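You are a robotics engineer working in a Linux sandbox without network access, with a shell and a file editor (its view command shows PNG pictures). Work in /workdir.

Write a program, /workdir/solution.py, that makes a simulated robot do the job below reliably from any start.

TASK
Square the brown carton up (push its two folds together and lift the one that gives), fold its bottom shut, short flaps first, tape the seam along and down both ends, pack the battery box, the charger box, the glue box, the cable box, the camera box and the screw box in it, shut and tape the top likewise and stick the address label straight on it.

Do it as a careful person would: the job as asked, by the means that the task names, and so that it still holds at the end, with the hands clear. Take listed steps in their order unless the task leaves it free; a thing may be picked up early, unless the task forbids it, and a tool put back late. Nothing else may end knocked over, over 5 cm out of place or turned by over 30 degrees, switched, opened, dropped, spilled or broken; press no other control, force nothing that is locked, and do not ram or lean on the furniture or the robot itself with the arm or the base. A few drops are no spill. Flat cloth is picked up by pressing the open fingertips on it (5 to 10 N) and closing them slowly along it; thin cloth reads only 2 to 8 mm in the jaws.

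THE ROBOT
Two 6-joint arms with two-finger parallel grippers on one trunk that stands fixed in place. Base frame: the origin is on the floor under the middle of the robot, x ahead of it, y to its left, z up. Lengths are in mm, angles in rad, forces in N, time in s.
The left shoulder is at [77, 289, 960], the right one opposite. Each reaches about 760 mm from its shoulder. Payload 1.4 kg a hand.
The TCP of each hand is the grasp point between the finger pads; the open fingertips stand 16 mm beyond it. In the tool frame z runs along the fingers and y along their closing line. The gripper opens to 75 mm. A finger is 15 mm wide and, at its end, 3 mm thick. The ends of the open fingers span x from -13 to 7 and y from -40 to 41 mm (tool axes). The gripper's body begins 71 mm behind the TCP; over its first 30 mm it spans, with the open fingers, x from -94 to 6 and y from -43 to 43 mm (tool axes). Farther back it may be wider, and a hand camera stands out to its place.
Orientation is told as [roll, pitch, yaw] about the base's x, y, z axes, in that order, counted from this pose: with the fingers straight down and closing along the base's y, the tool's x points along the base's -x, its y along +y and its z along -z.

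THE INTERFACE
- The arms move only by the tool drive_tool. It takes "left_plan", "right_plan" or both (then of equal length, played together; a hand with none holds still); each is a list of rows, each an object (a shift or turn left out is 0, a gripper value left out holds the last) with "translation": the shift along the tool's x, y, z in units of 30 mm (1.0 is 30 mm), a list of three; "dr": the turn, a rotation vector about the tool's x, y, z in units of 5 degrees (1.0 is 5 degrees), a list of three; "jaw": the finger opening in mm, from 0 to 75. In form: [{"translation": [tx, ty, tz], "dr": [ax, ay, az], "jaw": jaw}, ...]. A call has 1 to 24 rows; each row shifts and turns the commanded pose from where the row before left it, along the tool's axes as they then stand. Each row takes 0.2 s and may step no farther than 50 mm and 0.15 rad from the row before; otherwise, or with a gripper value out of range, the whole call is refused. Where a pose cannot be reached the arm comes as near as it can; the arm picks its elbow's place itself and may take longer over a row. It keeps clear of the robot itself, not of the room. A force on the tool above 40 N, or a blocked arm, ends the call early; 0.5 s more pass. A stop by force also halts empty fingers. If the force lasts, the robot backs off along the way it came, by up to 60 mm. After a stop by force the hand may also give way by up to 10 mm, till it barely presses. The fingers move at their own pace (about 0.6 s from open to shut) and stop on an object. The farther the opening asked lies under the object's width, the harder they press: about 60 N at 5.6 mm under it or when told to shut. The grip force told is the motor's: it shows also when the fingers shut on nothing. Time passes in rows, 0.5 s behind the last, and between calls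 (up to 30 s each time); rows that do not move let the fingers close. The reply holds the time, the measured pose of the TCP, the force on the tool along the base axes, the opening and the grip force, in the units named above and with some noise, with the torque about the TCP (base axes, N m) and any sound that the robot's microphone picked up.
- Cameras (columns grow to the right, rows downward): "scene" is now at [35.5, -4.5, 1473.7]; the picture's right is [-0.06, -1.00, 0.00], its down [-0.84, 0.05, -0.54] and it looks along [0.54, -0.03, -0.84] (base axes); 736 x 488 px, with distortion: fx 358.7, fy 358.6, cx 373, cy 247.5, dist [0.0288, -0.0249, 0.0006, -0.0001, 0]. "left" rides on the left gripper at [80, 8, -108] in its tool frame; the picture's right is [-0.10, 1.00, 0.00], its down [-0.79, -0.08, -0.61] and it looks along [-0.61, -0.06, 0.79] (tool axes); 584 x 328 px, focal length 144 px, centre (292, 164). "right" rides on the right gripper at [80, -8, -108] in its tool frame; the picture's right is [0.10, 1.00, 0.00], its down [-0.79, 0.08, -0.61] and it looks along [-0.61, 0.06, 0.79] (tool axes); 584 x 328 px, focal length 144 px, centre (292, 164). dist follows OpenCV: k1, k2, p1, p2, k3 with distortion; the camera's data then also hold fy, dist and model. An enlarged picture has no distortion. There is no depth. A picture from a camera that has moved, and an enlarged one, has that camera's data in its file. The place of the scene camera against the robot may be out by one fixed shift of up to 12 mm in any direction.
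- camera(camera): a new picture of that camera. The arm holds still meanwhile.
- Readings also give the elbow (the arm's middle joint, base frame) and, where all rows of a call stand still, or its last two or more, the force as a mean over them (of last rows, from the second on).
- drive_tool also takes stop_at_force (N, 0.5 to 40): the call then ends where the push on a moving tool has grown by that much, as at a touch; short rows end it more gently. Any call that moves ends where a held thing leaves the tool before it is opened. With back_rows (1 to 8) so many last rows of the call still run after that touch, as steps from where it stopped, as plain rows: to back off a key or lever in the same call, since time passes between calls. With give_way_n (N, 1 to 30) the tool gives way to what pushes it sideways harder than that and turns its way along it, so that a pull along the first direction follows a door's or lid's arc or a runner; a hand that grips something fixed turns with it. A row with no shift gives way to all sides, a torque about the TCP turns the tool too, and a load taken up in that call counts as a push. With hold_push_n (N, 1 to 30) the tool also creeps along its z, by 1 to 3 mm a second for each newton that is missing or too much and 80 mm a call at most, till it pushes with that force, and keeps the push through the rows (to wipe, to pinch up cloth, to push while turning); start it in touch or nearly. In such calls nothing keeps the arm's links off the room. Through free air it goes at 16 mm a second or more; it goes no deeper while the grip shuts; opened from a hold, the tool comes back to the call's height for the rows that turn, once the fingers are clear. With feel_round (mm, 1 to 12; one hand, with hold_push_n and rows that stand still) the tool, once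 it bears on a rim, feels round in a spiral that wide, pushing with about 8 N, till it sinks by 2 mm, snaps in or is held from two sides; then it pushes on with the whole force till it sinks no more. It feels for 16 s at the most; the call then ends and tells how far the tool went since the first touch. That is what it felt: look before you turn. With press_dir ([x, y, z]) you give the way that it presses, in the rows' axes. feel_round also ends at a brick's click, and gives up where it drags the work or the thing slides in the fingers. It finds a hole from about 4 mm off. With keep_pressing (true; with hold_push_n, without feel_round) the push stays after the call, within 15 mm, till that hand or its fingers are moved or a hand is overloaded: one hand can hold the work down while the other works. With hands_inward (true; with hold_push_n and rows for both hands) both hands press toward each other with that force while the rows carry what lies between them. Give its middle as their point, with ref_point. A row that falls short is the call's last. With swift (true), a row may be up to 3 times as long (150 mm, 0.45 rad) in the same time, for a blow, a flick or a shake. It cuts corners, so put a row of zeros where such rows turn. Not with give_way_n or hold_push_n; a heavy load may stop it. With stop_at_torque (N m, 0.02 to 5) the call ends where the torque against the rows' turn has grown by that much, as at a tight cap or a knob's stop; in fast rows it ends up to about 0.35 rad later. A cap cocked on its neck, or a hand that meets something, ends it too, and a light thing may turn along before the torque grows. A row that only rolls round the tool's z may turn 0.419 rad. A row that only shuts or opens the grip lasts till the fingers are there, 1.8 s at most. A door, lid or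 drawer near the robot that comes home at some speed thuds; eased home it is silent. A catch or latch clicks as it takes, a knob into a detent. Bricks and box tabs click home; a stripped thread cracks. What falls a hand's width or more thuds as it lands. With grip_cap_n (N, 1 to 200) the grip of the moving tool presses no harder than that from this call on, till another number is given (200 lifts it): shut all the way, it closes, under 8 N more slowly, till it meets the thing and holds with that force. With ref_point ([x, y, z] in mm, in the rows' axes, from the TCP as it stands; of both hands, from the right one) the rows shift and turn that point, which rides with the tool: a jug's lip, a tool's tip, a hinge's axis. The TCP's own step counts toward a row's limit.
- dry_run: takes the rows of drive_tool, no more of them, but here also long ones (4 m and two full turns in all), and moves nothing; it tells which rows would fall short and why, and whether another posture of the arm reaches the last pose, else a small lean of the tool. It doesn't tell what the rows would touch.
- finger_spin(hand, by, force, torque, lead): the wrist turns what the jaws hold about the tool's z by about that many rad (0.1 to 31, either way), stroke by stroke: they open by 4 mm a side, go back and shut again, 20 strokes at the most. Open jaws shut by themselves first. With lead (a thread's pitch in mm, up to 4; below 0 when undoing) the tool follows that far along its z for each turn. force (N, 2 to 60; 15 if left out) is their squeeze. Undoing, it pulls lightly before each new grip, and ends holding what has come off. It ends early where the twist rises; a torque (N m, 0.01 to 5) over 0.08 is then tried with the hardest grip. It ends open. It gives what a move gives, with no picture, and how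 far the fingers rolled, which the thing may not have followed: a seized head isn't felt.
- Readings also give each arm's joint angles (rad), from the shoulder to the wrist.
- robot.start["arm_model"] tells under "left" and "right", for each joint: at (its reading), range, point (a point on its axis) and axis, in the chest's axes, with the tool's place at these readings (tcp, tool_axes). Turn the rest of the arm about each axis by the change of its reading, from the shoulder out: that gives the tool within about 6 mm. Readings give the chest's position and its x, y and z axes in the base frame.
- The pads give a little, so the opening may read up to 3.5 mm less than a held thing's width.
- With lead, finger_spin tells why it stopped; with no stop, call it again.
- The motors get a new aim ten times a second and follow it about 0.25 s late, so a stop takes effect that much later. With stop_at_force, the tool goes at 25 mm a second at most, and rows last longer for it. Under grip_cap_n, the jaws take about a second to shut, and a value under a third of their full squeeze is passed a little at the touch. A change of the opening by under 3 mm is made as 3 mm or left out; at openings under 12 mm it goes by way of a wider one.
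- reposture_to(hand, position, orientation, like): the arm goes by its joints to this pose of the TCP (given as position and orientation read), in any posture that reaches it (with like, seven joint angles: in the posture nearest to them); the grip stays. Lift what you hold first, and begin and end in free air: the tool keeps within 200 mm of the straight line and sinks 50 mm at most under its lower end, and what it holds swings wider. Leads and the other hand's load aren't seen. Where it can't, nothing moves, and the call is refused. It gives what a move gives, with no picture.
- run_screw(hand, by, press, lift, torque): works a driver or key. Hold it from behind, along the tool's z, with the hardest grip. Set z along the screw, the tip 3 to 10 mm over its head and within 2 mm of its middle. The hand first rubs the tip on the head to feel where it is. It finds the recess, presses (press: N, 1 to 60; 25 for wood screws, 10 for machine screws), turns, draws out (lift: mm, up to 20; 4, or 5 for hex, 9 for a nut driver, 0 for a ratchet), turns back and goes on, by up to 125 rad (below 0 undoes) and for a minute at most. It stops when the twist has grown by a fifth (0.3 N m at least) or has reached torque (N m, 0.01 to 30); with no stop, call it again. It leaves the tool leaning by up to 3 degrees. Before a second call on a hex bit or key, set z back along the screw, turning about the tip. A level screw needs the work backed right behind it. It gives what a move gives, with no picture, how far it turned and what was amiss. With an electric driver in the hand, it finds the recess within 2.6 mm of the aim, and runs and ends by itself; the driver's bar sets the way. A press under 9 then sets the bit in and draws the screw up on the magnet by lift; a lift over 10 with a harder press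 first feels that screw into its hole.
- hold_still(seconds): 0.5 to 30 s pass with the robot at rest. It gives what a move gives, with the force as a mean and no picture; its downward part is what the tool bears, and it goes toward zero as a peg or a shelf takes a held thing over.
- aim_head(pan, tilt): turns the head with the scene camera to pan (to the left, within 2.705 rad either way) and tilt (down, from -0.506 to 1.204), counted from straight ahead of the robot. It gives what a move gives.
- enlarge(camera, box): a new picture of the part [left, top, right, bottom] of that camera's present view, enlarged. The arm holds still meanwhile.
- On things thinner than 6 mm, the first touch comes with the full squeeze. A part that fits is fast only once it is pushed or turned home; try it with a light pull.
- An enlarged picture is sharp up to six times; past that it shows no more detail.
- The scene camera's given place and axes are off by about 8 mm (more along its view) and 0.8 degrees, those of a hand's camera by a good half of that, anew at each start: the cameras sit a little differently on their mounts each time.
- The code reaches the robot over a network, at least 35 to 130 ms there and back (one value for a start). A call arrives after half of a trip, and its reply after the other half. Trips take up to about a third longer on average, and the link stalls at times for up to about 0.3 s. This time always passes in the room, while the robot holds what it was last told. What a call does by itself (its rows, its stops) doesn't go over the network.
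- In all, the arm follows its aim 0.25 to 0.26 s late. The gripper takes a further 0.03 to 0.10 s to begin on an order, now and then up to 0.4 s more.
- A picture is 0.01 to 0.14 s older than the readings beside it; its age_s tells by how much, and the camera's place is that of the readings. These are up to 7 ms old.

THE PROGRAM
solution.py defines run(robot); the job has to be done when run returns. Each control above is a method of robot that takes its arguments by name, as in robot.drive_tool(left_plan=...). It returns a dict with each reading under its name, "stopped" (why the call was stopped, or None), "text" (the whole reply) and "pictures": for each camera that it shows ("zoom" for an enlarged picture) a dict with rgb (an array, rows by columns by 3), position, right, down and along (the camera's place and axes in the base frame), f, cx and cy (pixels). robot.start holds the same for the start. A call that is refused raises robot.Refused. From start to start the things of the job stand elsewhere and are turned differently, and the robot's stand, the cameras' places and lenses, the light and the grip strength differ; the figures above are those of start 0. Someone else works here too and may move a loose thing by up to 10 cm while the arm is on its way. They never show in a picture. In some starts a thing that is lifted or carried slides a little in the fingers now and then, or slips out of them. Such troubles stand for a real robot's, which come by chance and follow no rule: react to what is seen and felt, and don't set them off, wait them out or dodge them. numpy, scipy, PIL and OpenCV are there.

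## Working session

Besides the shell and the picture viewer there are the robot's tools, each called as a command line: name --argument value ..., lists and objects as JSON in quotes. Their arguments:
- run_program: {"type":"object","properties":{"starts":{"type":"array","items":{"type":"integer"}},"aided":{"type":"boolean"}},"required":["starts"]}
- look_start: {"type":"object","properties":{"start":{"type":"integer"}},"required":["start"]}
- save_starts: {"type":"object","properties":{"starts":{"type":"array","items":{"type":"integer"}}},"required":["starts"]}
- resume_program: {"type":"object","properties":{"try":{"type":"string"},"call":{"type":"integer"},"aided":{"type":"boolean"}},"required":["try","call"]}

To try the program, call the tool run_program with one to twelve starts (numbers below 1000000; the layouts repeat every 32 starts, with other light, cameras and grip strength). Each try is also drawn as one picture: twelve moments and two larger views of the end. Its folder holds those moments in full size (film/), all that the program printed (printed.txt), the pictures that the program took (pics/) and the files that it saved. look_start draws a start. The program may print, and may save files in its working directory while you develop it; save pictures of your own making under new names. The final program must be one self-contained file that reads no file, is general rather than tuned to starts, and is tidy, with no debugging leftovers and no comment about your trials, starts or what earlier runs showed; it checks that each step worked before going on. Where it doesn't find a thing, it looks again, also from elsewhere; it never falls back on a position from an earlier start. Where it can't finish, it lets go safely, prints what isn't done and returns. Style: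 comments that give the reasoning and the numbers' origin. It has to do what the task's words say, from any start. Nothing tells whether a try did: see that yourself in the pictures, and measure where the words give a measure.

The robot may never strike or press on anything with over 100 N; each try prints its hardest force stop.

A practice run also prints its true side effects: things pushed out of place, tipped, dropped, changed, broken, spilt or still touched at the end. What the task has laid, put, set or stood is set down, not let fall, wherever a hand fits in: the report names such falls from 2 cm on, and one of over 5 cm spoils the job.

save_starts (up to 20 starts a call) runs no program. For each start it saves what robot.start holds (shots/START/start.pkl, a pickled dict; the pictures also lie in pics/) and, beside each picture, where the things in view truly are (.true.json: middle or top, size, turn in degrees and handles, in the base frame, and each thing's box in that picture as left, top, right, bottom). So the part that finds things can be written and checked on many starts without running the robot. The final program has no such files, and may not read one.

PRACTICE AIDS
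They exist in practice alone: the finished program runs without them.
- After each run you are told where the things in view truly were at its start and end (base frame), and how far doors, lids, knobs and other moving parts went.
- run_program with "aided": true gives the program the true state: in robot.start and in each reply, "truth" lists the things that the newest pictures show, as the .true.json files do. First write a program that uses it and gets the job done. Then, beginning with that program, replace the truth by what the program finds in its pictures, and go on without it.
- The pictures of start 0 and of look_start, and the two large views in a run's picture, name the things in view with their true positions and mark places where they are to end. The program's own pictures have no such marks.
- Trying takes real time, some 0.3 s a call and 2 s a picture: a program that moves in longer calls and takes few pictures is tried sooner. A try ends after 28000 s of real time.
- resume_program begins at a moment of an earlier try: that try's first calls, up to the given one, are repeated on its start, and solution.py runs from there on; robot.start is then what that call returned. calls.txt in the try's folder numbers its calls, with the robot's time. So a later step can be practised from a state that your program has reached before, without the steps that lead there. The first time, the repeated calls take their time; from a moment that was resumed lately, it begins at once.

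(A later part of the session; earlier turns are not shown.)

```bash
cd /workdir && cat src/poses.py src/bot.py
```

```text
# ---------------------------------------------------------------- the hands' poses at the carton

def ledge_pose(place, ahead, height):
    """The left fingertip's corner at the near edge of the flat carton, leant so far that the rising flap misses
    it; leant more to the right where the carton is hard to reach."""
    return tip_at(local(place, ahead, -16, height), leaning(place[2], 34, -np.clip(25 - (place[1] + 150) / 4, 25, 45), 90), TIP_CORNER)


def lifting_pose(place, angle, table=TABLE + 2.5):
    """The right fingers as a wedge under the right fold; as that rises they move to the face of its wall."""
    R = leaning(place[2] - 12, 10, 40)
    at_fold = local(place, -35, -HALF_LONG - 172 * cos(angle), table + 2 + 172 * sin(angle)) + R[:, 2] * min(4 + angle, 25)
    on_wall = local(place, -20, -HALF_LONG - 150 * cos(angle) - 8 * sin(angle), table + 2 + 150 * sin(angle) - 8 * cos(angle))
    return tip_at(at_fold + (on_wall - at_fold) * np.clip((angle - 60) / 30, 0, 1), R)


def poke_pose(hand, stop, lean, off=0.0):
    """A shut fingertip on an end wall. A stop is the point between the fingertips, the carton's yaw and how far it
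    has been tipped; the lean is forward and inward."""
    (point, yaw, tipped), side = stop, SIDE[hand]
    return tip_at(point + turn(Z, yaw) @ Y * side * (HALF_LONG + 3 + off), leaning(yaw, lean[0] - tipped, -lean[1] * side))


def short_flap_pose(hand, place, top, angle, off=3.0):
    """A fingertip outside a short flap. Past 100 degrees it moves toward the crease and stands more upright,
    to stay clear of the end wall."""
    side, past = SIDE[hand], max(angle - 100, 0)
    arm = 68 - 0.3 * past
    point = local(place, 0, side * (HALF_LONG + 1 - arm * sin(angle) + off * cos(angle)), top - 4 + arm * cos(angle) + off * sin(angle))
    return tip_at(point, leaning(place[2], 5, -side * (28 - 0.3 * past), 90 * side))


def long_flap_pose(hand, place, top, angle, off=3.0):
    """The left fingertip outside the near long flap, the right one outside the far flap, leant as its reach needs."""
    side, arm = SIDE[hand], 67 - 0.12 * max(angle - 50, 0)
    point = local(place, -side * (HALF_WIDE + 2 - arm * sin(angle) + off * cos(angle)), 5 * side - 5, top - 1 + arm * cos(angle) + off * sin(angle))
    forward = 10 if hand == "left" else np.clip(6 + (math.hypot(place[0] + 25, place[1] + 280) - 450) / 2.5, 6, 24)
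    return tip_at(point, leaning(place[2], forward, -48 * side, 90 * side))


def straddle_pose(place, top, above):
    """The open left fingers astride the seam, one on each long flap. They stand as upright as the arm's reach
    allows: so they can press hardest."""
    lean = max(25 + (math.hypot(place[0] - 60, place[1] - 300) - 550) / 5, 21) + above / 6
    return tip_at(local(place, 0, 45, top + 1 + above), leaning(place[2], 0, -lean, 90), TIP_CORNER)


def pin_pose(place, top, above):
    """The left fingertip on the far flap, beside the roller's track."""
    return tip_at(local(place, 66, 30, top + above), leaning(place[2] - 142, 52, 0, -90))


def peering_pose(place, top):
    """The right hand beside the far right end wall, which the scene camera cannot see."""
    return tip_at(local(place, 30, -210, top), leaning(place[2], 60, 0))


def taping_pose(place, held, along, height, pitch, aside=0.0):
    """The right hand level, across the seam, with the gun's head down and pitched toward the way it goes. The
    place given is the roller's; held is the gun's pose in the tool frame."""
    gun = tip_at(local(place, aside, along, height), leaning(place[2], 90, 0, pitch) @ TAPE_GRIP[1].T, ROLLER)
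    return compose(gun, inverse(held))


def balls_of(name, pose):
    """Balls that cover a box or the gun at this pose."""
    if name == "gun":
        balls = np.array([(*ROLL, 56), (*ROLLER, 14), (*(ROLL + ROLLER) / 2, 30), (-110, HANDLE_Y, 0, 17), (-142, HANDLE_Y, 0, 17)])
    else:
        length, width, height = BOXES[name]
        balls = np.array([(x * (length - height), y * (width - height), height, height) for x in (-1, 0, 1) for y in (-1, 1)]) / 2
    return carried_along(balls, pose)


def hand_for(name):
    return "right" if name == "gun" else "left"


def frame_of(name, state):
    return on_table(state, GUN_HEIGHT if name == "gun" else TABLE)


def grasps_for(name, upright=False):
    """Tool poses in a thing's own frame, the plainest first. For packing only nearly upright ones will do; they hold
    a box 18 mm off its middle, so that the hand's bulk and its camera both fit between the carton's ends. A thing that
    lies far off and crosswise is taken askew."""
    if name == "gun":
        others = [(skew, forward, roll) for skew in (0, 25, -25) for forward, roll in ((0, 0), (15, 0), (30, 0), (40, 0), (15, 180), (-15, 180), (-15, 0))]
        return [TAPE_GRIP] + [(CARRY_POINT, leaning(skew, forward, 0, roll)) for skew, forward, roll in others if not upright]
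    length, _, height = BOXES[name]
    slants = [(0, 0), (0, 9), (0, -9), *itertools.product((20, -20), (0, 9, -9, 15, -15)), *itertools.product((10, -10), (22, -22))]
    leans = [(0, 10, 0)] if upright else [(skew, f * s, side) for skew, side in slants for f in (0, 10, 20, 30, 40, 46, 53) for s in (1, -1)]
    yaws = (0, 180) if upright or length > 60 else (0, 180, 90, 270)
    return [tip_at(turn(Z, yaw) @ vec(18 * upright, 0, max(height - 15, 5 + 10 * abs(sin(forward)))), leaning(yaw + skew, forward, side))
            for skew, forward, side in leans for yaw in yaws]


def skew_of(grasp):
    return wrap(heading(grasp[1][:, 1]), 90)


def squared(grasp):
    """The grasp once the closing fingers have turned the thing square to them."""
    return grasp[0], turn(Z, -skew_of(grasp)) @ grasp[1]


def width_in(name, grasp):
    """How wide the thing is between the fingers, which cover some 30 mm of its length."""
    across = 21.0 if name == "gun" else BOXES[name][1 if abs(grasp[1][1, 1]) > 0.7 else 0]
    return (across + 30 * abs(sin(skew_of(grasp)))) / cos(skew_of(grasp))


# Where each box goes: how far ahead of the carton's middle, on which other box, and how far the hand leans for it
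# to get its bulk past the wall. The ends stay free for the short flaps to swing in.
LANES = {"battery": (-3, (), 0), "charger": (54, (), 22), "glue": (-55, (), -14),
         "cable": (-3, ("battery",), 0), "camera": (50, ("charger",), 18), "screw": (-3, ("battery", "cable"), 0)}


def packing_pose(place, name, grasp):
    """The left hand lengthwise in the carton, camera to the left: only so does it fit in."""
    ahead, under, lean = LANES[name]
    height = TABLE + 2 * CARD + sum(BOXES[other][2] for other in under) + BOXES[name][1] / 2 * abs(sin(lean))
    K = turn(Z, place[2]) @ turn(Y, -lean) @ turn(Z, 90 if grasp[1][0, 0] > 0 else -90)
    return compose((local(place, ahead, 0, height), K), grasp)


def entry_pose(place, lean):
    """A held box just over the open top flaps."""
    return tip_at(local(place, 0, -12, MIDDLE[3] + HALF_HIGH + FLAP + 42), leaning(place[2], lean * 2 / 3, -lean, 90))


def label_pose(place, along, height, roll, skew, lean=55):
    """One left finger over the label and one under it, pitched about its short side; skew brings the arm in from the left."""
    return tip_at(local(place, along, 0, height), turn(Z, place[2]) @ turn(Y, 90 - lean) @ leaning(skew, 90, 0, roll))


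def label_spot(place):
    """On the near long flap, long side along the seam, as the board shows it."""
    return vec(*local(place, -42, 0, 0)[:2], place[2] - 90)


def dab_pose(spot, along, across, above=0.0):
    """The right fingertip on the label."""
    return tip_at(local(spot, along, across, TOP[3] + above), leaning(spot[2], -25, 25))


def poke_point(place, tipped, offset):
    """The point between the fingertips: so far from the walls' middle toward the top flaps."""
    return local(place, 0, 0, MIDDLE[tipped]) + turn(Z, place[2]) @ turn(Y, 90 * tipped) @ X * offset


def moving_way(start, end, tipped):
    """Stops that take the carton elsewhere, held over its centre of mass. On its taped bottom it is slid, as it may
    be too heavy for the fingertips; else it is lifted a little, so that no open flap catches on the table."""
    a, b = (poke_point(place, tipped, (0, -10, 0, 18)[tipped]) for place in (start, end))
    way = [(a + (b - a) * t, start[2] + (end[2] - start[2]) * t, 0) for t in (0, 0.25, 0.5, 0.75, 1)]
    return way if tipped == 3 else [way[0], *((point + 7 * Z, yaw, 0) for point, yaw, _ in way), way[-1]]


def tipping_way(start, end, tipped):
    """Stops that turn the carton a quarter round its centre of mass, its lowest edge 20 mm over the table. It comes
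    toward the robot before it goes aside, to pass the label feeder."""
    offset = 13 if tipped else 0
    a, b = poke_point(start, tipped, offset), poke_point(end, tipped + 1, offset)
    way = [(a, start[2], 0)]
    for angle in range(0, 91, 15):
        point = a + (b - a) * vec(sin(angle), angle / 90, 0)
        point[2] = TABLE + 20 + (a[2] - TABLE) * cos(angle) + (b[2] - TABLE) * sin(angle)
        way.append((point, start[2] + (end[2] - start[2]) * angle / 90, angle))
    return way + [(b - Z, end[2], 90)]


def swept_by(way):
    """Balls on the open tube's faces at each of these stops."""
    grid = np.array(list(itertools.product(np.linspace(-1, 1, 7), np.linspace(-1, 1, 7), (-1, 0, 1))))
    points = np.vstack([point + grid * (HALF_HIGH + FLAP, HALF_LONG, HALF_WIDE) @ (turn(Z, yaw) @ turn(Y, angle)).T for point, yaw, angle in way])
    return np.column_stack([points, np.full(len(points), CARD)])


def squeeze_for(way):
    """Newtons on each end wall: turning the carton over in the air needs more than shifting it."""
    return 10.0 if way[-1][2] else 8.0


def flat_between(a, b, t):
    """The flat carton part of the way from one place to another, turning about its own middle."""
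    start, end = local(a, 0, -HALF_WIDE, 0), local(b, 0, -HALF_WIDE, 0)
    yaw = a[2] + wrap(b[2] - a[2]) * t
    return vec(*local((*(start + (end - start) * t)[:2], yaw), 0, HALF_WIDE, 0)[:2], yaw)


def flat_footprint(place, left=HALF_LONG):
    return footprint(place, (-HALF_HIGH - FLAP, HALF_HIGH + FLAP), (-HALF_LONG - 2 * HALF_WIDE, left))


class Failed(Exception):
    """A step could not be done; the text says which."""


def blend(a, b, t):
    return a[0] + (b[0] - a[0]) * t, a[1] @ from_rotvec(rotvec(a[1].T @ b[1]) * t)


def apart(a, b):
    """Distance (mm) and angle (degrees) between two poses."""
    return float(np.linalg.norm(a[0] - b[0])), math.degrees(np.linalg.norm(rotvec(a[1].T @ b[1])))


# Each joint is a spring (N m per rad) with dry friction (the lag in rad at which it starts to move).
STIFFNESS = vec(80, 80, 80, 10, 10, 10)
EMPTY = np.zeros((0, 4))
TRIM_LIMIT = vec(20, 30, 30, 60, 60, 60) / 1000


def stiction(q):
    """The shoulder's friction grows with the load, that is with how far out the wrist is."""
    out = UPPER * math.sin(q[1]) + FORE * math.sin(q[1] + q[2] - FORE_BEND)
    return vec(4.5, 3.5 + 0.029 * abs(out), 9, 10, 9, 8) / 1000


class Arm:
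    """One arm's wanted pose, and the command that makes the soft joints arrive there."""

    def __init__(self, hand, reply):
        self.hand = hand
        self.push = np.zeros(3)
        self.load = (0.0, np.zeros(3))
        self.point, self.carried = TIP, EMPTY
        self.zero, self.base = np.zeros(6), np.zeros(3)
        self.longest_lead = 78.0
        self.restart(reply)

    def place(self, q):
        """Where the tool truly is at these joint readings."""
        p, R = pose_for(self.hand, q + self.zero)
        return p + self.base, R

    def joints(self, p, R):
        """The joint readings at which the tool truly has this pose."""
        q = joints_for(self.hand, p - self.base, R)
        return None if q is None else q - self.zero

    def calibrate(self, error):
        self.zero, self.base = np.radians(error[:6]), error[6:].copy()
        self.goal = self.place(self.q)

    def restart(self, reply):
        self.sent = read_pose(reply, self.hand)
        self.q = read_joints(reply, self.hand)
        self.goal = self.place(self.q)
        self.drag, self.trim, self.push = np.zeros(6), np.zeros((2, 6)), np.zeros(3)

    def lever(self, q, point):
        """Joint torques per newton along x, y and z at this point of the tool frame."""
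        J = jacobian(self.hand, q)
        return J[:3].T + np.cross(J[3:].T, pose_for(self.hand, q)[1] @ point / 1000)

    def bend(self, q, push):
        """How far each joint's spring is wound up by the load and by a push at the working point. The robot takes an
        arm for blocked that stays 0.25 rad or 100 mm behind its command, so the push is kept a good way below that."""
        wound = self.lever(q, self.load[1])[:, 2] * self.load[0] / STIFFNESS if self.load[0] else np.zeros(6)
        if np.any(push):
            pushing = self.lever(q, self.point) @ push / STIFFNESS
            wound += pushing / max(1, np.abs(pushing).max() / 0.18, apart(pose_for(self.hand, q), pose_for(self.hand, q + pushing))[0] / self.longest_lead)
        return wound

    def lead(self):
        """How far each joint's command runs ahead for friction; trim corrects it for either way."""
        return self.drag * stiction(self.q) + (self.trim[0] * (1 - self.drag) + self.trim[1] * (1 + self.drag)) / 2

    def command(self, pose, push):
        q = self.joints(*pose)
        if q is None:
            raise Failed(f"the {self.hand} hand cannot reach {np.round(pose[0])}")
        self.drag = np.clip(self.drag + (q - self.q) / 0.003, -1, 1)
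        self.goal, self.q, self.push = pose, q, push
        # The robot refuses a command that comes too near its stand; the push is then made weaker.
        for share in (1, 0.8, 0.6, 0.4):
            command = pose_for(self.hand, np.clip(q + self.lead() + self.bend(q, share * push), LOW + 0.004, HIGH - 0.004))
            if not np.any(push) or gap_to_stand(self.hand, command) > 2:
                break
        return command


class Arms:
    """Both arms, driven through absolute poses (position, orientation matrix) in the base frame."""

    def __init__(self, robot):
        self.robot = robot
        self.reply = robot.start
        self.arm = {h: Arm(h, robot.start) for h in HANDS}

    def start_afresh(self):
        """The rows count from the commanded pose, which a stop leaves only roughly known. A move by the joints to
        where the hand is (a little off, if that is too near the robot's stand) makes it known again."""
        for hand, arm in self.arm.items():
            p, R = read_pose(self.reply, hand)
            for away in (0, 15, 40):
                with contextlib.suppress(self.robot.Refused):
                    self.reply = self.robot.reposture_to(hand=hand, position=(p + away * unit(X + Z)).tolist(),
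                                                         orientation=self.reply[hand + "_orientation"], like=self.reply[hand + "_joint angles"])
                    p = p + away * unit(X + Z)
                    break
            arm.restart(self.reply)
            arm.sent = p, R

    def pose(self, hand):
        return self.arm[hand].place(read_joints(self.reply, hand))

    def goal(self, hand):
        return self.arm[hand].goal

    def width(self, hand):
        return float(self.reply[hand + "_width"])

    def lag(self, hand):
        """How far the working point is short of its goal."""
        return self.spot(hand, self.goal(hand)) - self.spot(hand)

    def play(self, paths, jaw=None, push=None, **options):
        """One pose a row for each hand, while the push (N) ramps to the given one."""
        count = len(next(iter(paths.values())))
        ramps = {h: (self.arm[h].push, np.array((push or {}).get(h, self.arm[h].push), float)) for h in paths}
        commands = [{h: self.arm[h].sent for h in paths}]
        for i in range(count):
            a = commands[-1]
            b = {h: self.arm[h].command(paths[h][i], f0 + (f1 - f0) * (i + 1) / count) for h, (f0, f1) in ramps.items()}
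            # A row may be 50 mm and 8.6 degrees at most.
            n = max(1, *(math.ceil(max(d / 48, t / 8.4)) for d, t in (apart(a[h], b[h]) for h in paths)))
            commands += [{h: blend(a[h], b[h], (k + 1) / n) for h in paths} for k in range(n)]
        for first in range(0, len(commands) - 1, 24):
            self.send(commands[first:first + 25], jaw or {}, options)

    def send(self, commands, jaw, options):
        """One call, from the first of these commands through the others."""
        plans = {}
        for hand in commands[0]:
            steps = [compose(inverse(a[hand]), b[hand]) for a, b in zip(commands, commands[1:])]
            plans[hand + "_plan"] = [{"translation": (p / 30).tolist(), "dr": (np.degrees(rotvec(R)) / 5).tolist()} for p, R in steps]
            if hand in jaw:
                plans[hand + "_plan"][0]["jaw"] = float(jaw[hand])
            self.arm[hand].sent = commands[-1][hand]
        self.reply = self.robot.drive_tool(**plans, **options)
        trouble = self.reply["stopped"] or " ".join(str(value) for key, value in self.reply.items() if "out of reach" in key)
        if trouble:
            for hand in commands[0]:
                if "blocked" in trouble and hand in trouble:
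                    self.arm[hand].longest_lead -= 5
            self.start_afresh()
            raise Failed(f"a move was cut short ({trouble})")

    def follow(self, ways, step=30.0, swing=7.0, rows=1, **options):
        """Go straight from pose to pose, at most step mm and swing degrees a row; hands keep in step."""
        paths = {h: [] for h in ways}
        last = {h: self.goal(h) for h in ways}
        for i in range(len(next(iter(ways.values())))):
            n = max(rows, *(math.ceil(max(d / step, t / swing) - 1e-6) for d, t in (apart(last[h], w[i]) for h, w in ways.items())))
            for h, w in ways.items():
                paths[h] += [blend(last[h], w[i], (k + 1) / n) for k in range(n)]
                last[h] = w[i]
        self.play(paths, **options)

    def line(self, hand, pose, jaw=None, push=None, **options):
        self.follow({hand: [pose]}, jaw=None if jaw is None else {hand: jaw},
                    push=None if push is None else {hand: push}, **options)

    def together(self, pose_of, push_of=None, **options):
        """Both hands go straight to their poses; pose and push are functions of the hand."""
        self.follow(both(lambda hand: [pose_of(hand)]), push=push_of and both(push_of), **options)

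    def shift(self, hand, by, **options):
        self.line(hand, shifted(self.goal(hand), by), **options)

    def arc(self, hand, stops, pace=1.0):
        """The poses, a row apart, as the joints turn evenly from one of these joint readings to the next."""
        path = []
        for a, b in zip(stops, stops[1:]):
            for n in itertools.count(max(1, int(np.abs(b - a).max() / 0.15))):
                leg = [self.arm[hand].place(a + (b - a) * k / n) for k in range(n + 1)]
                if all(d < 38 * pace and t < 7.2 * pace for d, t in map(apart, leg, leg[1:])):
                    break
            path += leg[1:]
        return path

    def settle(self, *hands, within=1.5, tries=4):
        """In free air: lead each joint on by what it still lacks."""
        for _ in range(tries):
            off = [h for h in hands if np.any(np.array(apart(self.pose(h), self.goal(h))) > (within, max(0.6, within / 2)))]
            if not off:
                return
            for hand in off:
                arm = self.arm[hand]
                lack = arm.q - read_joints(self.reply, hand)
                lack[np.abs(lack) < (0.0015, 0.0015, 0.0015, 0.003, 0.003, 0.005)] = 0
                arm.trim = np.clip(arm.trim + lack * np.array([arm.drag < -0.9, arm.drag > 0.9]), -TRIM_LIMIT, TRIM_LIMIT)
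                arm.drag = np.where(lack != 0, np.sign(lack), arm.drag)
            self.play({h: [self.goal(h)] for h in off})

    def spot(self, hand, pose=None):
        """Where the working point (fingertip, roller) is, now or at the given pose."""
        p, R = pose or self.pose(hand)
        return p + R @ self.arm[hand].point

    def bear(self, hand, pose, push, **options):
        """Press down on something. The goal then goes to the height at which the hand has come to rest, so that it
        presses with just that push."""
        self.line(hand, pose, push=push, **options)
        for _ in range(2):
            self.shift(hand, -np.clip(self.lag(hand)[2], -8, 8) * Z, rows=2)

    def hold(self, seconds):
        self.reply = self.robot.hold_still(seconds=seconds)

    def grip(self, hand, jaw, **options):
        self.play({hand: [self.goal(hand)]}, jaw={hand: jaw}, **options)
        return self.width(hand)
```

```bash
cd /workdir && cat src/dbg.py | head -120; cat tmp/st.py; cat rs.sh; cat tmp/tl.sh tmp/fl.sh
```

```text
# ======== development logging (never part of the final file)
import copy, pickle, time, traceback
np.set_printoptions(precision=1, suppress=True, linewidth=250)
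LOGF = open('log.txt', 'w'); REC = {'views': {}, 'fits': [], 'states': []}; TRUTH = {}; NOW = {'n': 0, 't': 0, 'depth': 0}
def log(*a):
    print(f"[{NOW['n']:3d} {NOW['t']:4.0f}]" + ' ' * NOW['depth'], *a, file=LOGF, flush=True)
class Spy:
    def __init__(s, robot): s._r = robot; s.start = robot.start; s.Refused = robot.Refused
    def __getattr__(s, name):
        f = getattr(s._r, name)
        def g(**k):
            r = f(**k); NOW['n'] += 1; NOW['t'] = r.get('t', NOW['t'])
            for t in r.get('truth', []): TRUTH[t['name'].replace('brown carton ', '')] = dict(t, n=NOW['n'])
            return r
        return g
def true_of(name):
    if name == 'carton':
        s = ''
        if 'inside' in TRUTH: s += f"inside {TRUTH['inside'].get('top')} {TRUTH['inside'].get('yaw')} "
        for k, t in TRUTH.items():
            if 'now' in t and t['n'] == NOW['n'] and k != 'back wall': s += ''.join(w[0] for w in k.replace(' flap', '').split()) + f"={t['now']:.0f} "
        return s
    t = TRUTH.get({'gun': 'red tape gun', 'slip': 'red tape gun', 'label': 'address label'}.get(name, name + ' box'))
    return t and f"{t.get('centre')} {t.get('yaw')} tilt {t.get('tilt')} @{t['n']}"
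_look = Scene.look
def look(self, camera, box=None):
    v = _look(self, camera, box); v.n = NOW['n']
    REC['views'][v.n] = {k: x for k, x in vars(v).items() if k not in ('rgb', 'light', 'tint', 'matches')}; REC['grey'] = self.grey
    return v
Scene.look = look
_fit = fit
def fit(world, views, names, free, plays):
    before = copy.deepcopy(world); t0 = time.process_time(); share = _fit(world, views, names, free, plays)
    REC['fits'].append((NOW['n'], before, [v.n for v in views], names, free, plays, share, copy.deepcopy(world)))
    if names == ['carton'] and share < 0.8 and len(plays) > 3: pass
    elif len(names) == 1: log(f'FIT {names[0]} {share:.2f}', [v.n for v in views], world[names[0]], '| true', true_of(names[0]))
    else: log(f'FIT {share:.2f} cpu {time.process_time() - t0:.1f}', {k: world[k] for k in free if k in ERRORS})
    return share
WATCH = []
def true_roller(arms):
    g = TRUTH['red tape gun']; p, R = arms.pose('right'); c = np.array(g['centre']); d = unit(c - g['handles'][0]); z = -R[:, 2]; z = unit(z - d * (z @ d))
    gx = from_rotvec(-z * math.atan2(18, 93.5)) @ d
    return c + 141.5 * gx - 50.5 * np.cross(z, gx), gx
def watch_carton(arms): return '| ' + true_of('carton')
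def watch_roller(arms):
    t = TRUTH['inside']; K = turn(Z, wrap(t['yaw'], 180) + 90); p, gx = true_roller(arms); g = K.T @ gx
    return f"| roller {np.round(K.T @ (p - t['top'])).astype(int)} g{math.degrees(math.atan2(g[1], -g[2])):.0f} skew{math.degrees(g[0]):.0f} in {t['top']} {t['yaw']}"
def force_of(arms, h):
    a = arms.arm[h]; q = read_joints(arms.reply, h); c = joints_for(h, *a.sent)
    if c is None: return np.zeros(3)
    w = 1 / (stiction(q) * STIFFNESS); tau = (c - q - a.bend(q, 0 * Z)) * STIFFNESS
    return np.linalg.lstsq(a.lever(q, a.point) * w[:, None], tau * w, rcond=None)[0]
def lead_of(arms, h, sent):
    q = joints_for(h, *sent); d = apart(sent, read_pose(arms.reply, h))[0]
    j = 0 if q is None else np.abs(q - read_joints(arms.reply, h)).max()
    return f' LEAD{d:.0f}/{j:.2f}' if (d > 78 or j > 0.19) and np.any(arms.arm[h].push) else ''
_send = Arms.send
def send(self, commands, jaw, options):
    try: _send(self, commands, jaw, options)
    finally:
        r = self.reply
        log(f'm{len(commands) - 1}', *(f"{h[0]}:{np.round(self.spot(h)).astype(int)} lag{np.round(self.lag(h)).astype(int)} P{np.round(self.arm[h].push).astype(int)} w{self.width(h):.0f}{lead_of(self, h, commands[-1][h])}" for h in commands[0]),
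            r['stopped'] or '', *(v for k, v in r.items() if 'sound' in k or 'heard' in k or 'reach' in k), *(w(self) for w in WATCH))
Arms.send = send
def traced(name, f):
    def g(self, *a, **k):
        log('>', name, *(x for x in a if isinstance(x, (str, int)) or (isinstance(x, np.ndarray) and x.size < 5))); NOW['depth'] += 1
        try: return f(self, *a, **k)
        except Exception as e:
            log('EXC', name, repr(e)); raise
        finally: NOW['depth'] -= 1
    return g
for _n in ('look_round make_room take put park slide_flat hold_ledge square_once carry draw_in fold_short_flaps crease_long_flaps see_gun_in_hand shut_long_flaps lay_tape tape pack '
           'take_label stick_label return_gun back_off').split():
    if hasattr(Job, _n): setattr(Job, _n, traced(_n, getattr(Job, _n)))
STOP_AFTER = None
_attempt = Job.attempt
def attempt(self, name, step):
    log('=====', name)
    REC['states'].append((NOW['n'], name, pickle.dumps((self.world, {h: vars(a) for h, a in self.arms.arm.items()}, self.scene.on_table, self.scene.feeder, self.scene.grey,
                                                        self.held, self.packed, self.gun_home, self.plan and {k: v for k, v in vars(self.plan).items() if k != 'scene'}))))
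    try: ok = _attempt(self, name, step)
    except Exception:
        log(traceback.format_exc()); print(traceback.format_exc()[-700:]); ok = False
    if name == 'look round' and ok:
        REC['world'] = copy.deepcopy(self.world); p = self.plan
        log('PLAN', p.tipping, p.taping, p.packing, p.squaring, 'table', self.world['table'].ravel(), 'board', self.world['board'])
        for k in ('carton', 'gun', 'label', *BOXES): log(k, self.world[k][:3], true_of(k))
    pickle.dump(REC, open('rec.pkl', 'wb'))
    return ok and name != STOP_AFTER
Job.attempt = attempt
OLDS = None
_steps = Job.steps
def steps(self):
    s = _steps(self)
    if not OLDS: return s
    OLD = min(OLDS, key=lambda o: abs(o[0] - self.robot.start['t']))
    import base64
    world, arm, self.scene.on_table, self.scene.feeder, self.scene.grey, self.held, self.packed, self.gun_home, plan = pickle.loads(base64.b64decode(OLD[2]))
    self.world.update(world); self.plan = Plan.__new__(Plan); vars(self.plan).update(plan, scene=self.scene)
    for h in HANDS:
        vars(self.arms.arm[h]).update(arm[h]); log(h, 'off', apart(self.arms.pose(h), self.arms.goal(h)))
    self.scene.aim(*HEAD[0])
    return s[[name for name, _ in s].index(OLD[1]):]
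Job.steps = steps
_run = run
def run(robot):
    _run(Spy(robot))
"""exec: load(run, step[, k]) -> job with the recorded state at the start of that step"""
exec(open('/workdir/tmp/v2.py').read())
def load(run, step, k=0):
    rec=pickle.load(open(f'/workdir/runs/{run}/rec.pkl','rb'))
    class R:
        start=pickle.load(open(f'/workdir/shots/0/start.pkl','rb'))
        class Refused(Exception): pass
    job=Job(R); st=[x for x in rec['states'] if x[1]==step][k]
    world, arm, job.scene.on_table, job.scene.feeder, job.scene.grey, job.held, job.packed, job.gun_home, plan = pickle.loads(st[2])
    job.world.update(world); job.plan=Plan.__new__(Plan); vars(job.plan).update(plan or {}, scene=job.scene)
    for h in HANDS: vars(job.arms.arm[h]).update(arm[h])
    job.rec=rec
    return job
def parts(job,hand,pose,blocks,push=(0,0,0),jaw=0):
    arm=job.arms.arm[hand];q=arm.joints(*pose)
    if slack(q)<0: return f'slack {slack(q):.2f} q {None if q is None else np.round(q,2)}'
    q2=q+arm.bend(q,vec(*push))
    return f'slack {slack(q2):.2f} stand {gap_to_stand(hand,pose_for(hand,q2)):.0f} blocks {[round(gap(arm_balls(hand,pose,jaw),[b])) for b in blocks if gap(arm_balls(hand,pose,jaw),[b])<15]}'
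#!/bin/bash
# rs.sh "RUN RUN.." "step name" [files]: build for resume_program at the start of that step of these runs (prints the call numbers)
cd /workdir; t=$1; s=$2; shift; shift
python3 - "$t" "$s" <<'P'
import pickle,base64,sys,glob
out=[]
for r in sys.argv[1].split():
  for d in sorted(glob.glob(f'/workdir/runs/{r}*')):
    found=[x for x in pickle.load(open(d+'/rec.pkl','rb'))['states'] if x[1]==sys.argv[2]]
    if not found: continue
    n,name,st=found[0]
    t=[float(l[1:l.index(']')].split()[1]) for l in open(d+'/log.txt') if '===== '+name in l][0]
    out.append((t,name,base64.b64encode(st)));print(d,'call',n,'t',t)
open('/workdir/tmp/old.py','w').write(f'OLDS={out!r}\n')
P
./mk.sh src/dbg.py tmp/old.py "$@"
#!/bin/bash
# tl.sh RUN from to : compact roller lines
grep 'roller\|TAPE\|EXC' /workdir/runs/$1*/log.txt | sed -E 's/ lag\[[^]]*\]//g; s/ [lr]:\[[^]]*\]//g; s/ w[0-9]+//g; s/ P\[[^]]*\]//g; s/  +/ /g; s/\| roller//' | cut -c1-170 | sed -n "$2"
grep 'inside' /workdir/runs/$1*/log.txt | grep -v FIT | sed -E 's/ w0//g; s/  +/ /g; s/\[ /[/g; s/(lb|rb|lw|rw|lt|rt)=[-0-9]+ //g; s/\.0//g' | cut -c1-170
```

```bash
cd /workdir && grep -n 'EXC\|=====' runs/099_start31/log.txt | cut -c1-260 | head -20; echo; grep -n 'EXC\|=====' runs/099_start14/log.txt | cut -c1-260 | head -40
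```

```text
1:[  0    0] ===== look round
47:[ 42   81] ===== make room
171:[145  235] ===== square the carton up
232:[201  364] ===== turn its bottom up
248:[218  389]  EXC carry Failed('a move was cut short (stopped in row 2 (left hand): the arm was blocked (hand on something outside); the commanded pose is now the measured one)')
269:[239  426]  EXC carry Failed('a move was cut short (stopped in row 6 (left hand): the arm was blocked (hand on something outside); the commanded pose is now the measured one)')
289:[260  462]  EXC carry Failed('a move was cut short (stopped in row 6 (left hand): the arm was blocked (hand on something outside); the commanded pose is now the measured one)')
322:[290  515] ===== fold the bottom flaps
360:[319  573] ===== tape the bottom
374:[333  593]   EXC carry Failed('a move was cut short (stopped in row 6 (left hand): the arm was blocked (hand on something outside); the commanded pose is now the measured one)')
375:[333  593]  EXC tape Failed('a move was cut short (stopped in row 6 (left hand): the arm was blocked (hand on something outside); the commanded pose is now the measured one)')
431:[354  632]   EXC carry Failed('a move was cut short (stopped in row 1 (left hand): the arm was blocked (hand on something outside); the commanded pose is now the measured one)')
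432:[354  632]  EXC tape Failed('a move was cut short (stopped in row 1 (left hand): the arm was blocked (hand on something outside); the commanded pose is now the measured one)')
451:[372  664]   EXC carry Failed('a move was cut short (stopped in row 1 (left hand): the arm was blocked (hand on something outside); the commanded pose is now the measured one)')
452:[372  664]  EXC tape Failed('a move was cut short (stopped in row 1 (left hand): the arm was blocked (hand on something outside); the commanded pose is now the measured one)')
558:[457  803]   EXC lay_tape Failed("a move was cut short (row 3 (row 3: the arm would meet the robot's body; short by 10.0 mm and 0.035 rad))")
559:[457  803]  EXC tape Failed("a move was cut short (row 3 (row 3: the arm would meet the robot's body; short by 10.0 mm and 0.035 rad))")
577:[465  816]  EXC tape Failed('the carton is not in sight as it should be')
595:[473  824]  EXC tape Failed('the carton is not in sight as it should be')
600:[476  829] ===== put the tape gun back

1:[  0    0] ===== look round
47:[ 42   81] ===== make room
145:[123  204] ===== square the carton up
208:[178  333] ===== turn its bottom up
221:[192  356]  EXC carry Failed('a move was cut short (stopped in row 2 (left hand): the arm was blocked; the commanded pose is now the measured one)')
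257:[225  415] ===== fold the bottom flaps
344:[292  544] ===== tape the bottom
454:[381  710]   EXC put Failed('a move was cut short (stopped in row 1 (right hand): the force on the tool passed its limit at 40 N (the readings are from after the stop); the commanded pose is now the measured one)')
455:[381  710]  EXC tape Failed('a move was cut short (stopped in row 1 (right hand): the force on the tool passed its limit at 40 N (the readings are from after the stop); the commanded pose is now the measured one)')
486:[392  730] ===== stand it upright
499:[406  750]  EXC carry Failed('a move was cut short (stopped in row 4 (left hand): the arm was blocked; the commanded pose is now the measured one)')
522:[427  784]  EXC carry Failed('a move was cut short (stopped in row 3 (left hand): the arm was blocked; the commanded pose is now the measured one)')
542:[446  816]  EXC carry Failed('a move was cut short (stopped in row 1 (left hand): the arm was blocked; the commanded pose is now the measured one)')
613:[515  939] ===== pack the battery box
634:[534  971] ===== pack the charger box
661:[559 1014] ===== pack the glue box
683:[579 1052] ===== pack the cable box
705:[599 1089] ===== pack the camera box
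730:[622 1127] ===== pack the screw box
753:[643 1163] ===== fold the top flaps
805:[692 1269] ===== tape the top
881:[749 1348]   EXC park Failed('the gun could not be picked up')
882:[749 1348]  EXC tape Failed('the gun could not be picked up')
1034:[865 1538] ===== stick the label on
1103:[931 1649] ===== put the tape gun back
1126:[950 1671] ===== clear the hands
```

```bash
cd /workdir && sed -n 232,292p runs/099_start31/log.txt | sed -E 's/  +/ /g; s/\[ /[/g; s/(lb|rb|lw|rw|lt|rt)=[-0-9]+ //g' | cut -c1-230; echo; sed -n 208,225p runs/099_start14/log.txt | sed -E 's/  +/ /g; s/\[ /[/g; s/(lb|rb|lw|rw|lt|rt)=[-0-9]+ //g' | cut -c1-230;  sed -n 486,545p runs/099_start14/log.txt | sed -E 's/  +/ /g; s/\[ /[/g; s/(lb|rb|lw|rw|lt|rt)=[-0-9]+ //g' | grep -B3 EXC | cut -c1-230
```

```text
[201 364] ===== turn its bottom up
[202 364] FIT carton 0.78 [202] [486.3 -135.8 -4. 87.7 11.7 -7.6 0.4 4.7 0.7 -1.1 0.4 0. 0. ] | true inside [453.0, -149.0, 829.0] -94.0 
[204 368] FIT carton 0.86 [204] [483.9 -136.4 -4. 87.9 12.5 -7.7 0.5 7.2 1.4 -2.1 0.2 0. 0. ] | true inside [453.0, -149.0, 829.0] -94.0 
[204 368] FIT carton 0.87 [204] [485.2 -136.1 -3.8 87.8 12. -7.1 0.7 5.6 1.8 -1.2 0.3 0. 0. ] | true inside [453.0, -149.0, 829.0] -94.0 
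[205 368] FIT carton 0.78 [205] [485.2 -135.6 -4. 87.7 13.3 -7.5 0.5 6.1 0.6 -1.7 0.4 0. 0. ] | true inside [453.0, -149.0, 829.0] -94.0 
[205 368] > carry
[206 374] m24 l:[515 59 861] lag[-19 -32 -32] P[0 0 0] w0 
[207 375] m2 l:[492 28 825] lag[4 -1 3] P[0 0 0] w0 
[208 380] m18 r:[473 -296 828] lag[1 -2 0] P[0 0 0] w0 
[210 380] FIT carton 0.61 [209, 210] [485.4 -150.1 -2.4 91.8 13.3 -7.5 0.5 6.1 0.6 -1.7 0.4 0. 0. ] | true inside [453.0, -149.0, 829.0] -94.0 
[211 381] m2 l:[488 -11 827] lag[3 1 1] P[0 0 0] w0 r:[480 -289 829] lag[0 -1 0] P[0 0 0] w0 
[212 382] m1 l:[493 -10 830] lag[-2 0 -2] P[0 0 0] w0 
[213 383] m1 l:[488 -10 823] lag[3 0 5] P[0 0 0] w0 
[214 384] m3 l:[492 -23 827] lag[-2 -2 1] P[0 0 0] w0 r:[480 -274 828] lag[1 -1 1] P[0 0 0] w0 
[215 386] m4 l:[490 -29 829] lag[0 2 -1] P[0 -10 0] w0 r:[478 -271 828] lag[2 -2 0] P[0 10 0] w0 
[218 389] m2 l:[490 -21 833] lag[0 0 0] P[0 0 0] w0 r:[482 -275 848] lag[0 0 0] P[0 0 0] w0 
[218 389] EXC carry Failed('a move was cut short (stopped in row 2 (left hand): the arm was blocked (hand on something outside); the commanded pose is now the measured one)')
[218 389] > back_off
[219 390] m3 l:[490 -21 833] lag[0 0 0] P[0 0 0] w0 r:[483 -276 849] lag[0 0 -1] P[0 0 0] w0 
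[220 392] m5 l:[466 3 875] lag[0 0 4] P[0 0 0] w0 
[221 394] m5 r:[456 -296 891] lag[0 -1 1] P[0 0 0] w0 
[222 399] m24 l:[176 551 971] lag[-25 -8 13] P[0 0 0] w0 
[223 400] m1 l:[151 543 985] lag[1 0 -1] P[0 0 0] w0 
[224 404] m17 r:[151 -541 984] lag[1 -2 0] P[0 0 0] w0 
[225 404] FIT carton 0.92 [225] [486.1 -145.2 -2.4 88.5 4.3 -8.5 -0.4 1.8 0.8 0.3 -0. 0. 0. ] | true inside [453.0, -149.0, 829.0] -94.0 
[225 404] > carry
[226 410] m24 l:[532 81 858] lag[-39 -63 -30] P[0 0 0] w0 
[227 411] m3 l:[490 17 828] lag[3 1 1] P[0 0 0] w0 
[228 416] m18 r:[478 -308 827] lag[2 0 1] P[0 0 0] w0 
[230 416] FIT carton 0.73 [229, 230] [485.1 -146.2 -2. 88. 4.3 -8.5 -0.4 1.8 0.8 0.3 -0. 0. 0. ] | true inside [453.0, -149.0, 829.0] -94.0 
[231 417] m1 l:[489 -8 831] lag[1 2 -2] P[0 0 0] w0 r:[478 -286 826] lag[2 0 2] P[0 0 0] w0 
[232 418] m1 l:[488 -6 826] lag[2 0 3] P[0 0 0] w0 r:[479 -286 827] lag[2 0 2] P[0 0 0] w0 
[233 419] m1 l:[490 -6 827] lag[0 0 1] P[0 0 0] w0 r:[481 -285 828] lag[-1 -1 1] P[0 0 0] w0 
[234 420] m3 l:[491 -21 831] lag[-1 0 -3] P[0 0 0] w0 r:[483 -272 830] lag[-2 1 -1] P[0 0 0] w0 
[235 421] m4 l:[490 -26 833] lag[0 3 -4] P[0 -10 0] w0 r:[481 -269 829] lag[0 -1 -1] P[0 10 0] w0 
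[236 422] m2 l:[488 -25 845] lag[1 2 4] P[0 -10 1] w0 r:[482 -267 850] lag[-1 -2 -2] P[0 10 1] w0 
[239 426] m6 l:[452 3 862] lag[0 0 0] P[0 0 0] w0 r:[459 -254 886] lag[0 0 0] P[0 0 0] w0 
[239 426] EXC carry Failed('a move was cut short (stopped in row 6 (left hand): the arm was blocked (hand on something outside); the commanded pose is now the measured one)')
[239 426] > back_off
[240 428] m3 l:[452 3 862] lag[0 0 0] P[0 0 0] w0 r:[459 -254 886] lag[0 0 0] P[0 0 0] w0 
[241 430] m6 l:[431 26 912] lag[1 0 2] P[0 0 0] w0 
[242 431] m5 r:[436 -276 935] lag[1 0 1] P[0 0 0] w0 
[243 436] m22 l:[151 542 985] lag[1 1 -1] P[0 0 0] w0 
[244 440] m17 r:[151 -541 983] lag[1 -1 1] P[0 0 0] w0 
[245 440] FIT carton 0.53 [245] [462. -109.7 3.3 83.9 0.7 -6.8 -0.4 1.7 9.5 13.5 1.9 0. 0. ] | true inside [406.0, -115.0, 828.0] -86.0 
[247 442] FIT carton 0.94 [247] [440.5 -110.3 3.5 83.2 1.6 -5.4 1. 0.6 -0.4 0.4 1.9 0. 0. ] | true inside [406.0, -115.0, 828.0] -86.0 
[248 442] FIT carton 0.94 [248] [440.8 -110.9 3.6 83.8 0.3 -5.8 0.1 0.8 -0.2 1. 0.7 0. 0. ] | true inside [406.0, -115.0, 828.0] -86.0 
[248 442] > carry
[249 448] m22 l:[430 53 829] lag[0 -1 0] P[0 0 0] w0 
[250 452] m18 r:[449 -272 828] lag[2 -1 1] P[0 0 0] w0 
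[252 452] FIT carton 0.72 [251, 252] [439.7 -113. 4.4 83.2 0.3 -5.8 0.1 0.8 -0.2 1. 0.7 0. 0. ] | true inside [406.0, -115.0, 828.0] -86.0 bb=0 
[253 454] m1 l:[430 26 831] lag[-1 1 -2] P[0 0 0] w0 r:[449 -251 828] lag[2 -1 0] P[0 0 0] w0 
[254 454] m1 l:[427 26 828] lag[1 1 1] P[0 0 0] w0 r:[450 -254 828] lag[0 2 0] P[0 0 0] w0 
[255 456] m3 l:[429 12 829] lag[1 0 0] P[0 0 0] w0 r:[451 -241 829] lag[-2 3 0] P[0 0 0] w0 
[256 457] m4 l:[428 7 830] lag[2 3 -2] P[1 -10 0] w0 r:[449 -236 829] lag[0 0 -1] P[-1 10 0] w0 
[257 458] m2 l:[426 9 843] lag[4 1 6] P[1 -10 1] w0 r:[448 -233 850] lag[1 -2 -1] P[-1 10 1] w0 
[260 462] m6 l:[407 29 865] lag[0 0 0] P[0 0 0] w0 r:[436 -225 885] lag[0 0 0] P[0 0 0] w0 
[260 462] EXC carry Failed('a move was cut short (stopped in row 6 (left hand): the arm was blocked (hand on something outside); the commanded pose is now the measured one)')
[260 462] > back_off
[261 463] m3 l:[407 30 865] lag[0 0 0] P[0 0 0] w0 r:[436 -226 885] lag[0 1 0] P[0 0 0] w0 
[262 465] m6 l:[388 50 918] lag[-2 0 0] P[0 0 0] w0 

[178 333] ===== turn its bottom up
[179 333] FIT carton 0.92 [179] [475.3 -211. -4.8 93.1 7.5 -6.1 -0.1 1. 0.3 0.3 0.5 -0.1 0. ] | true inside [444.0, -204.0, 828.0] -94.0 bb=-1 
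[179 333] > carry
[180 341] m24 l:[560 87 865] lag[-71 -135 -37] P[0 0 0] w0 
[181 343] m6 l:[486 -50 832] lag[3 1 -4] P[0 0 0] w0 
[182 347] m17 r:[460 -372 828] lag[2 -1 1] P[0 0 0] w0 
[184 347] FIT carton 0.53 [183, 184] [474.5 -208.5 -4.7 92.2 7.5 -6.1 -0.1 1. 0.3 0.3 0.5 -0.1 0. ] | true inside [444.0, -204.0, 828.0] -94.0 
[185 348] m1 l:[484 -69 831] lag[2 0 -2] P[0 0 0] w0 r:[462 -345 827] lag[1 -3 2] P[0 0 0] w0 
[186 349] m1 l:[487 -68 829] lag[-1 -1 0] P[0 0 0] w0 r:[462 -348 827] lag[1 0 2] P[0 0 0] w0 
[187 350] m1 r:[464 -349 829] lag[0 1 0] P[0 0 0] w0 
[188 351] m3 l:[484 -85 829] lag[0 1 0] P[0 0 0] w0 r:[465 -335 829] lag[0 2 -1] P[0 0 0] w0 
[189 353] m4 l:[482 -91 831] lag[3 5 -2] P[-1 -10 0] w0 r:[463 -329 830] lag[1 -2 -1] P[1 10 0] w0 
[192 356] m2 l:[483 -83 839] lag[0 1 0] P[0 0 0] w0 r:[468 -336 850] lag[0 0 0] P[0 0 0] w0 
[192 356] EXC carry Failed('a move was cut short (stopped in row 2 (left hand): the arm was blocked; the commanded pose is now the measured one)')
[192 356] > back_off
[193 358] m3 l:[483 -83 839] lag[0 0 0] P[0 0 0] w0 r:[468 -336 850] lag[0 0 0] P[0 0 0] w0 
[194 359] m5 l:[461 -57 882] lag[-1 0 2] P[0 0 0] w0 
[195 361] m5 r:[441 -357 893] lag[0 0 1] P[0 0 0] w0 
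[402 745] m4 l:[319 -16 891] lag[0 0 -5] P[5 -6 0] w0 r:[481 -195 888] lag[4 -4 -2] P[-5 6 0] w0 
[403 746] m1 l:[319 -15 895] lag[0 -1 -2] P[5 -6 1] w0 r:[480 -194 896] lag[4 -5 -3] P[-5 6 1] w0 
[406 750] m4 l:[318 4 890] lag[0 0 0] P[0 0 0] w0 r:[454 -210 892] lag[0 0 0] P[0 0 0] w0 
[406 750] EXC carry Failed('a move was cut short (stopped in row 4 (left hand): the arm was blocked; the commanded pose is now the measured one)')
--
[423 780] m4 l:[317 -3 889] lag[-1 3 -3] P[4 -7 0] w0 r:[444 -206 889] lag[2 -2 -3] P[-4 7 0] w0 
[424 781] m1 l:[317 -2 893] lag[-1 2 0] P[4 -7 1] w0 r:[442 -206 895] lag[3 -2 -2] P[-4 7 1] w0 
[427 784] m3 l:[320 17 886] lag[0 0 0] P[0 0 0] w0 r:[425 -215 891] lag[0 0 0] P[0 0 0] w0 
[427 784] EXC carry Failed('a move was cut short (stopped in row 3 (left hand): the arm was blocked; the commanded pose is now the measured one)')
--
[442 811] m3 l:[320 15 885] lag[0 -1 1] P[0 0 0] w0 r:[419 -215 885] lag[0 0 1] P[0 0 0] w0 
[443 813] m4 l:[323 11 889] lag[-1 1 -3] P[3 -7 0] w0 r:[414 -210 885] lag[4 -3 1] P[-3 7 0] w0 
[446 816] m1 l:[321 18 888] lag[0 0 0] P[0 0 0] w0 r:[420 -215 888] lag[0 0 0] P[0 0 0] w0 
[446 816] EXC carry Failed('a move was cut short (stopped in row 1 (left hand): the arm was blocked; the commanded pose is now the measured one)')
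```

```bash
cd /workdir && for r in runs/09[0-9]_*; do n=$(grep -c 'EXC carry.*blocked' $r/log.txt); m=$(grep -c '> carry' $r/log.txt); o=$(grep 'blocked' $r/log.txt | grep 'EXC' | grep -v 'EXC carry\|EXC tape ' | wc -l); echo -n "$(basename $r):$n/$m+$o  "; done; echo; ls runs/099_start14 | head; sed -n 400,408p runs/099_start14/calls.txt | cut -c1-400
```

```text
090_start8:0/2+0  091_start14:0/2+0  092_start14:0/0+0  093_start8:0/0+0  094_start16:0/7+0  094_start17:0/6+0  094_start18:0/8+0  094_start2:0/6+0  094_start20:0/7+0  094_start21:1/8+0  094_start22:0/6+0  094_start23:0/6+0  095_start17:0/0+0  095_start18:0/0+0  095_start22:0/0+0  096_start20:0/0+0  097_start17:0/0+0  097_start18:0/0+0  097_start22:0/0+0  098_start16:0/6+0  098_start17:0/6+0  098_start18:0/7+0  098_start20:0/8+0  098_start24:0/6+0  098_start27:0/0+0  098_start28:0/2+0  098_start29:0/7+0  099_start0:0/3+1  099_start10:0/2+0  099_start14:4/12+0  099_start15:0/0+0  099_start27:0/4+0  099_start28:0/8+0  099_start30:0/2+0  099_start31:6/8+0  
calls.txt
film
film.png
log.txt
pics
printed.txt
rec.pkl
solution.py
400 742.7 s drive_tool
401 743.9 s drive_tool
402 745.4 s drive_tool
403 746.3 s drive_tool
404 748.4 s drive_tool
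405 749.3 s reposture_to
406 750.1 s reposture_to
407 751.4 s drive_tool
408 753.2 s drive_tool
```

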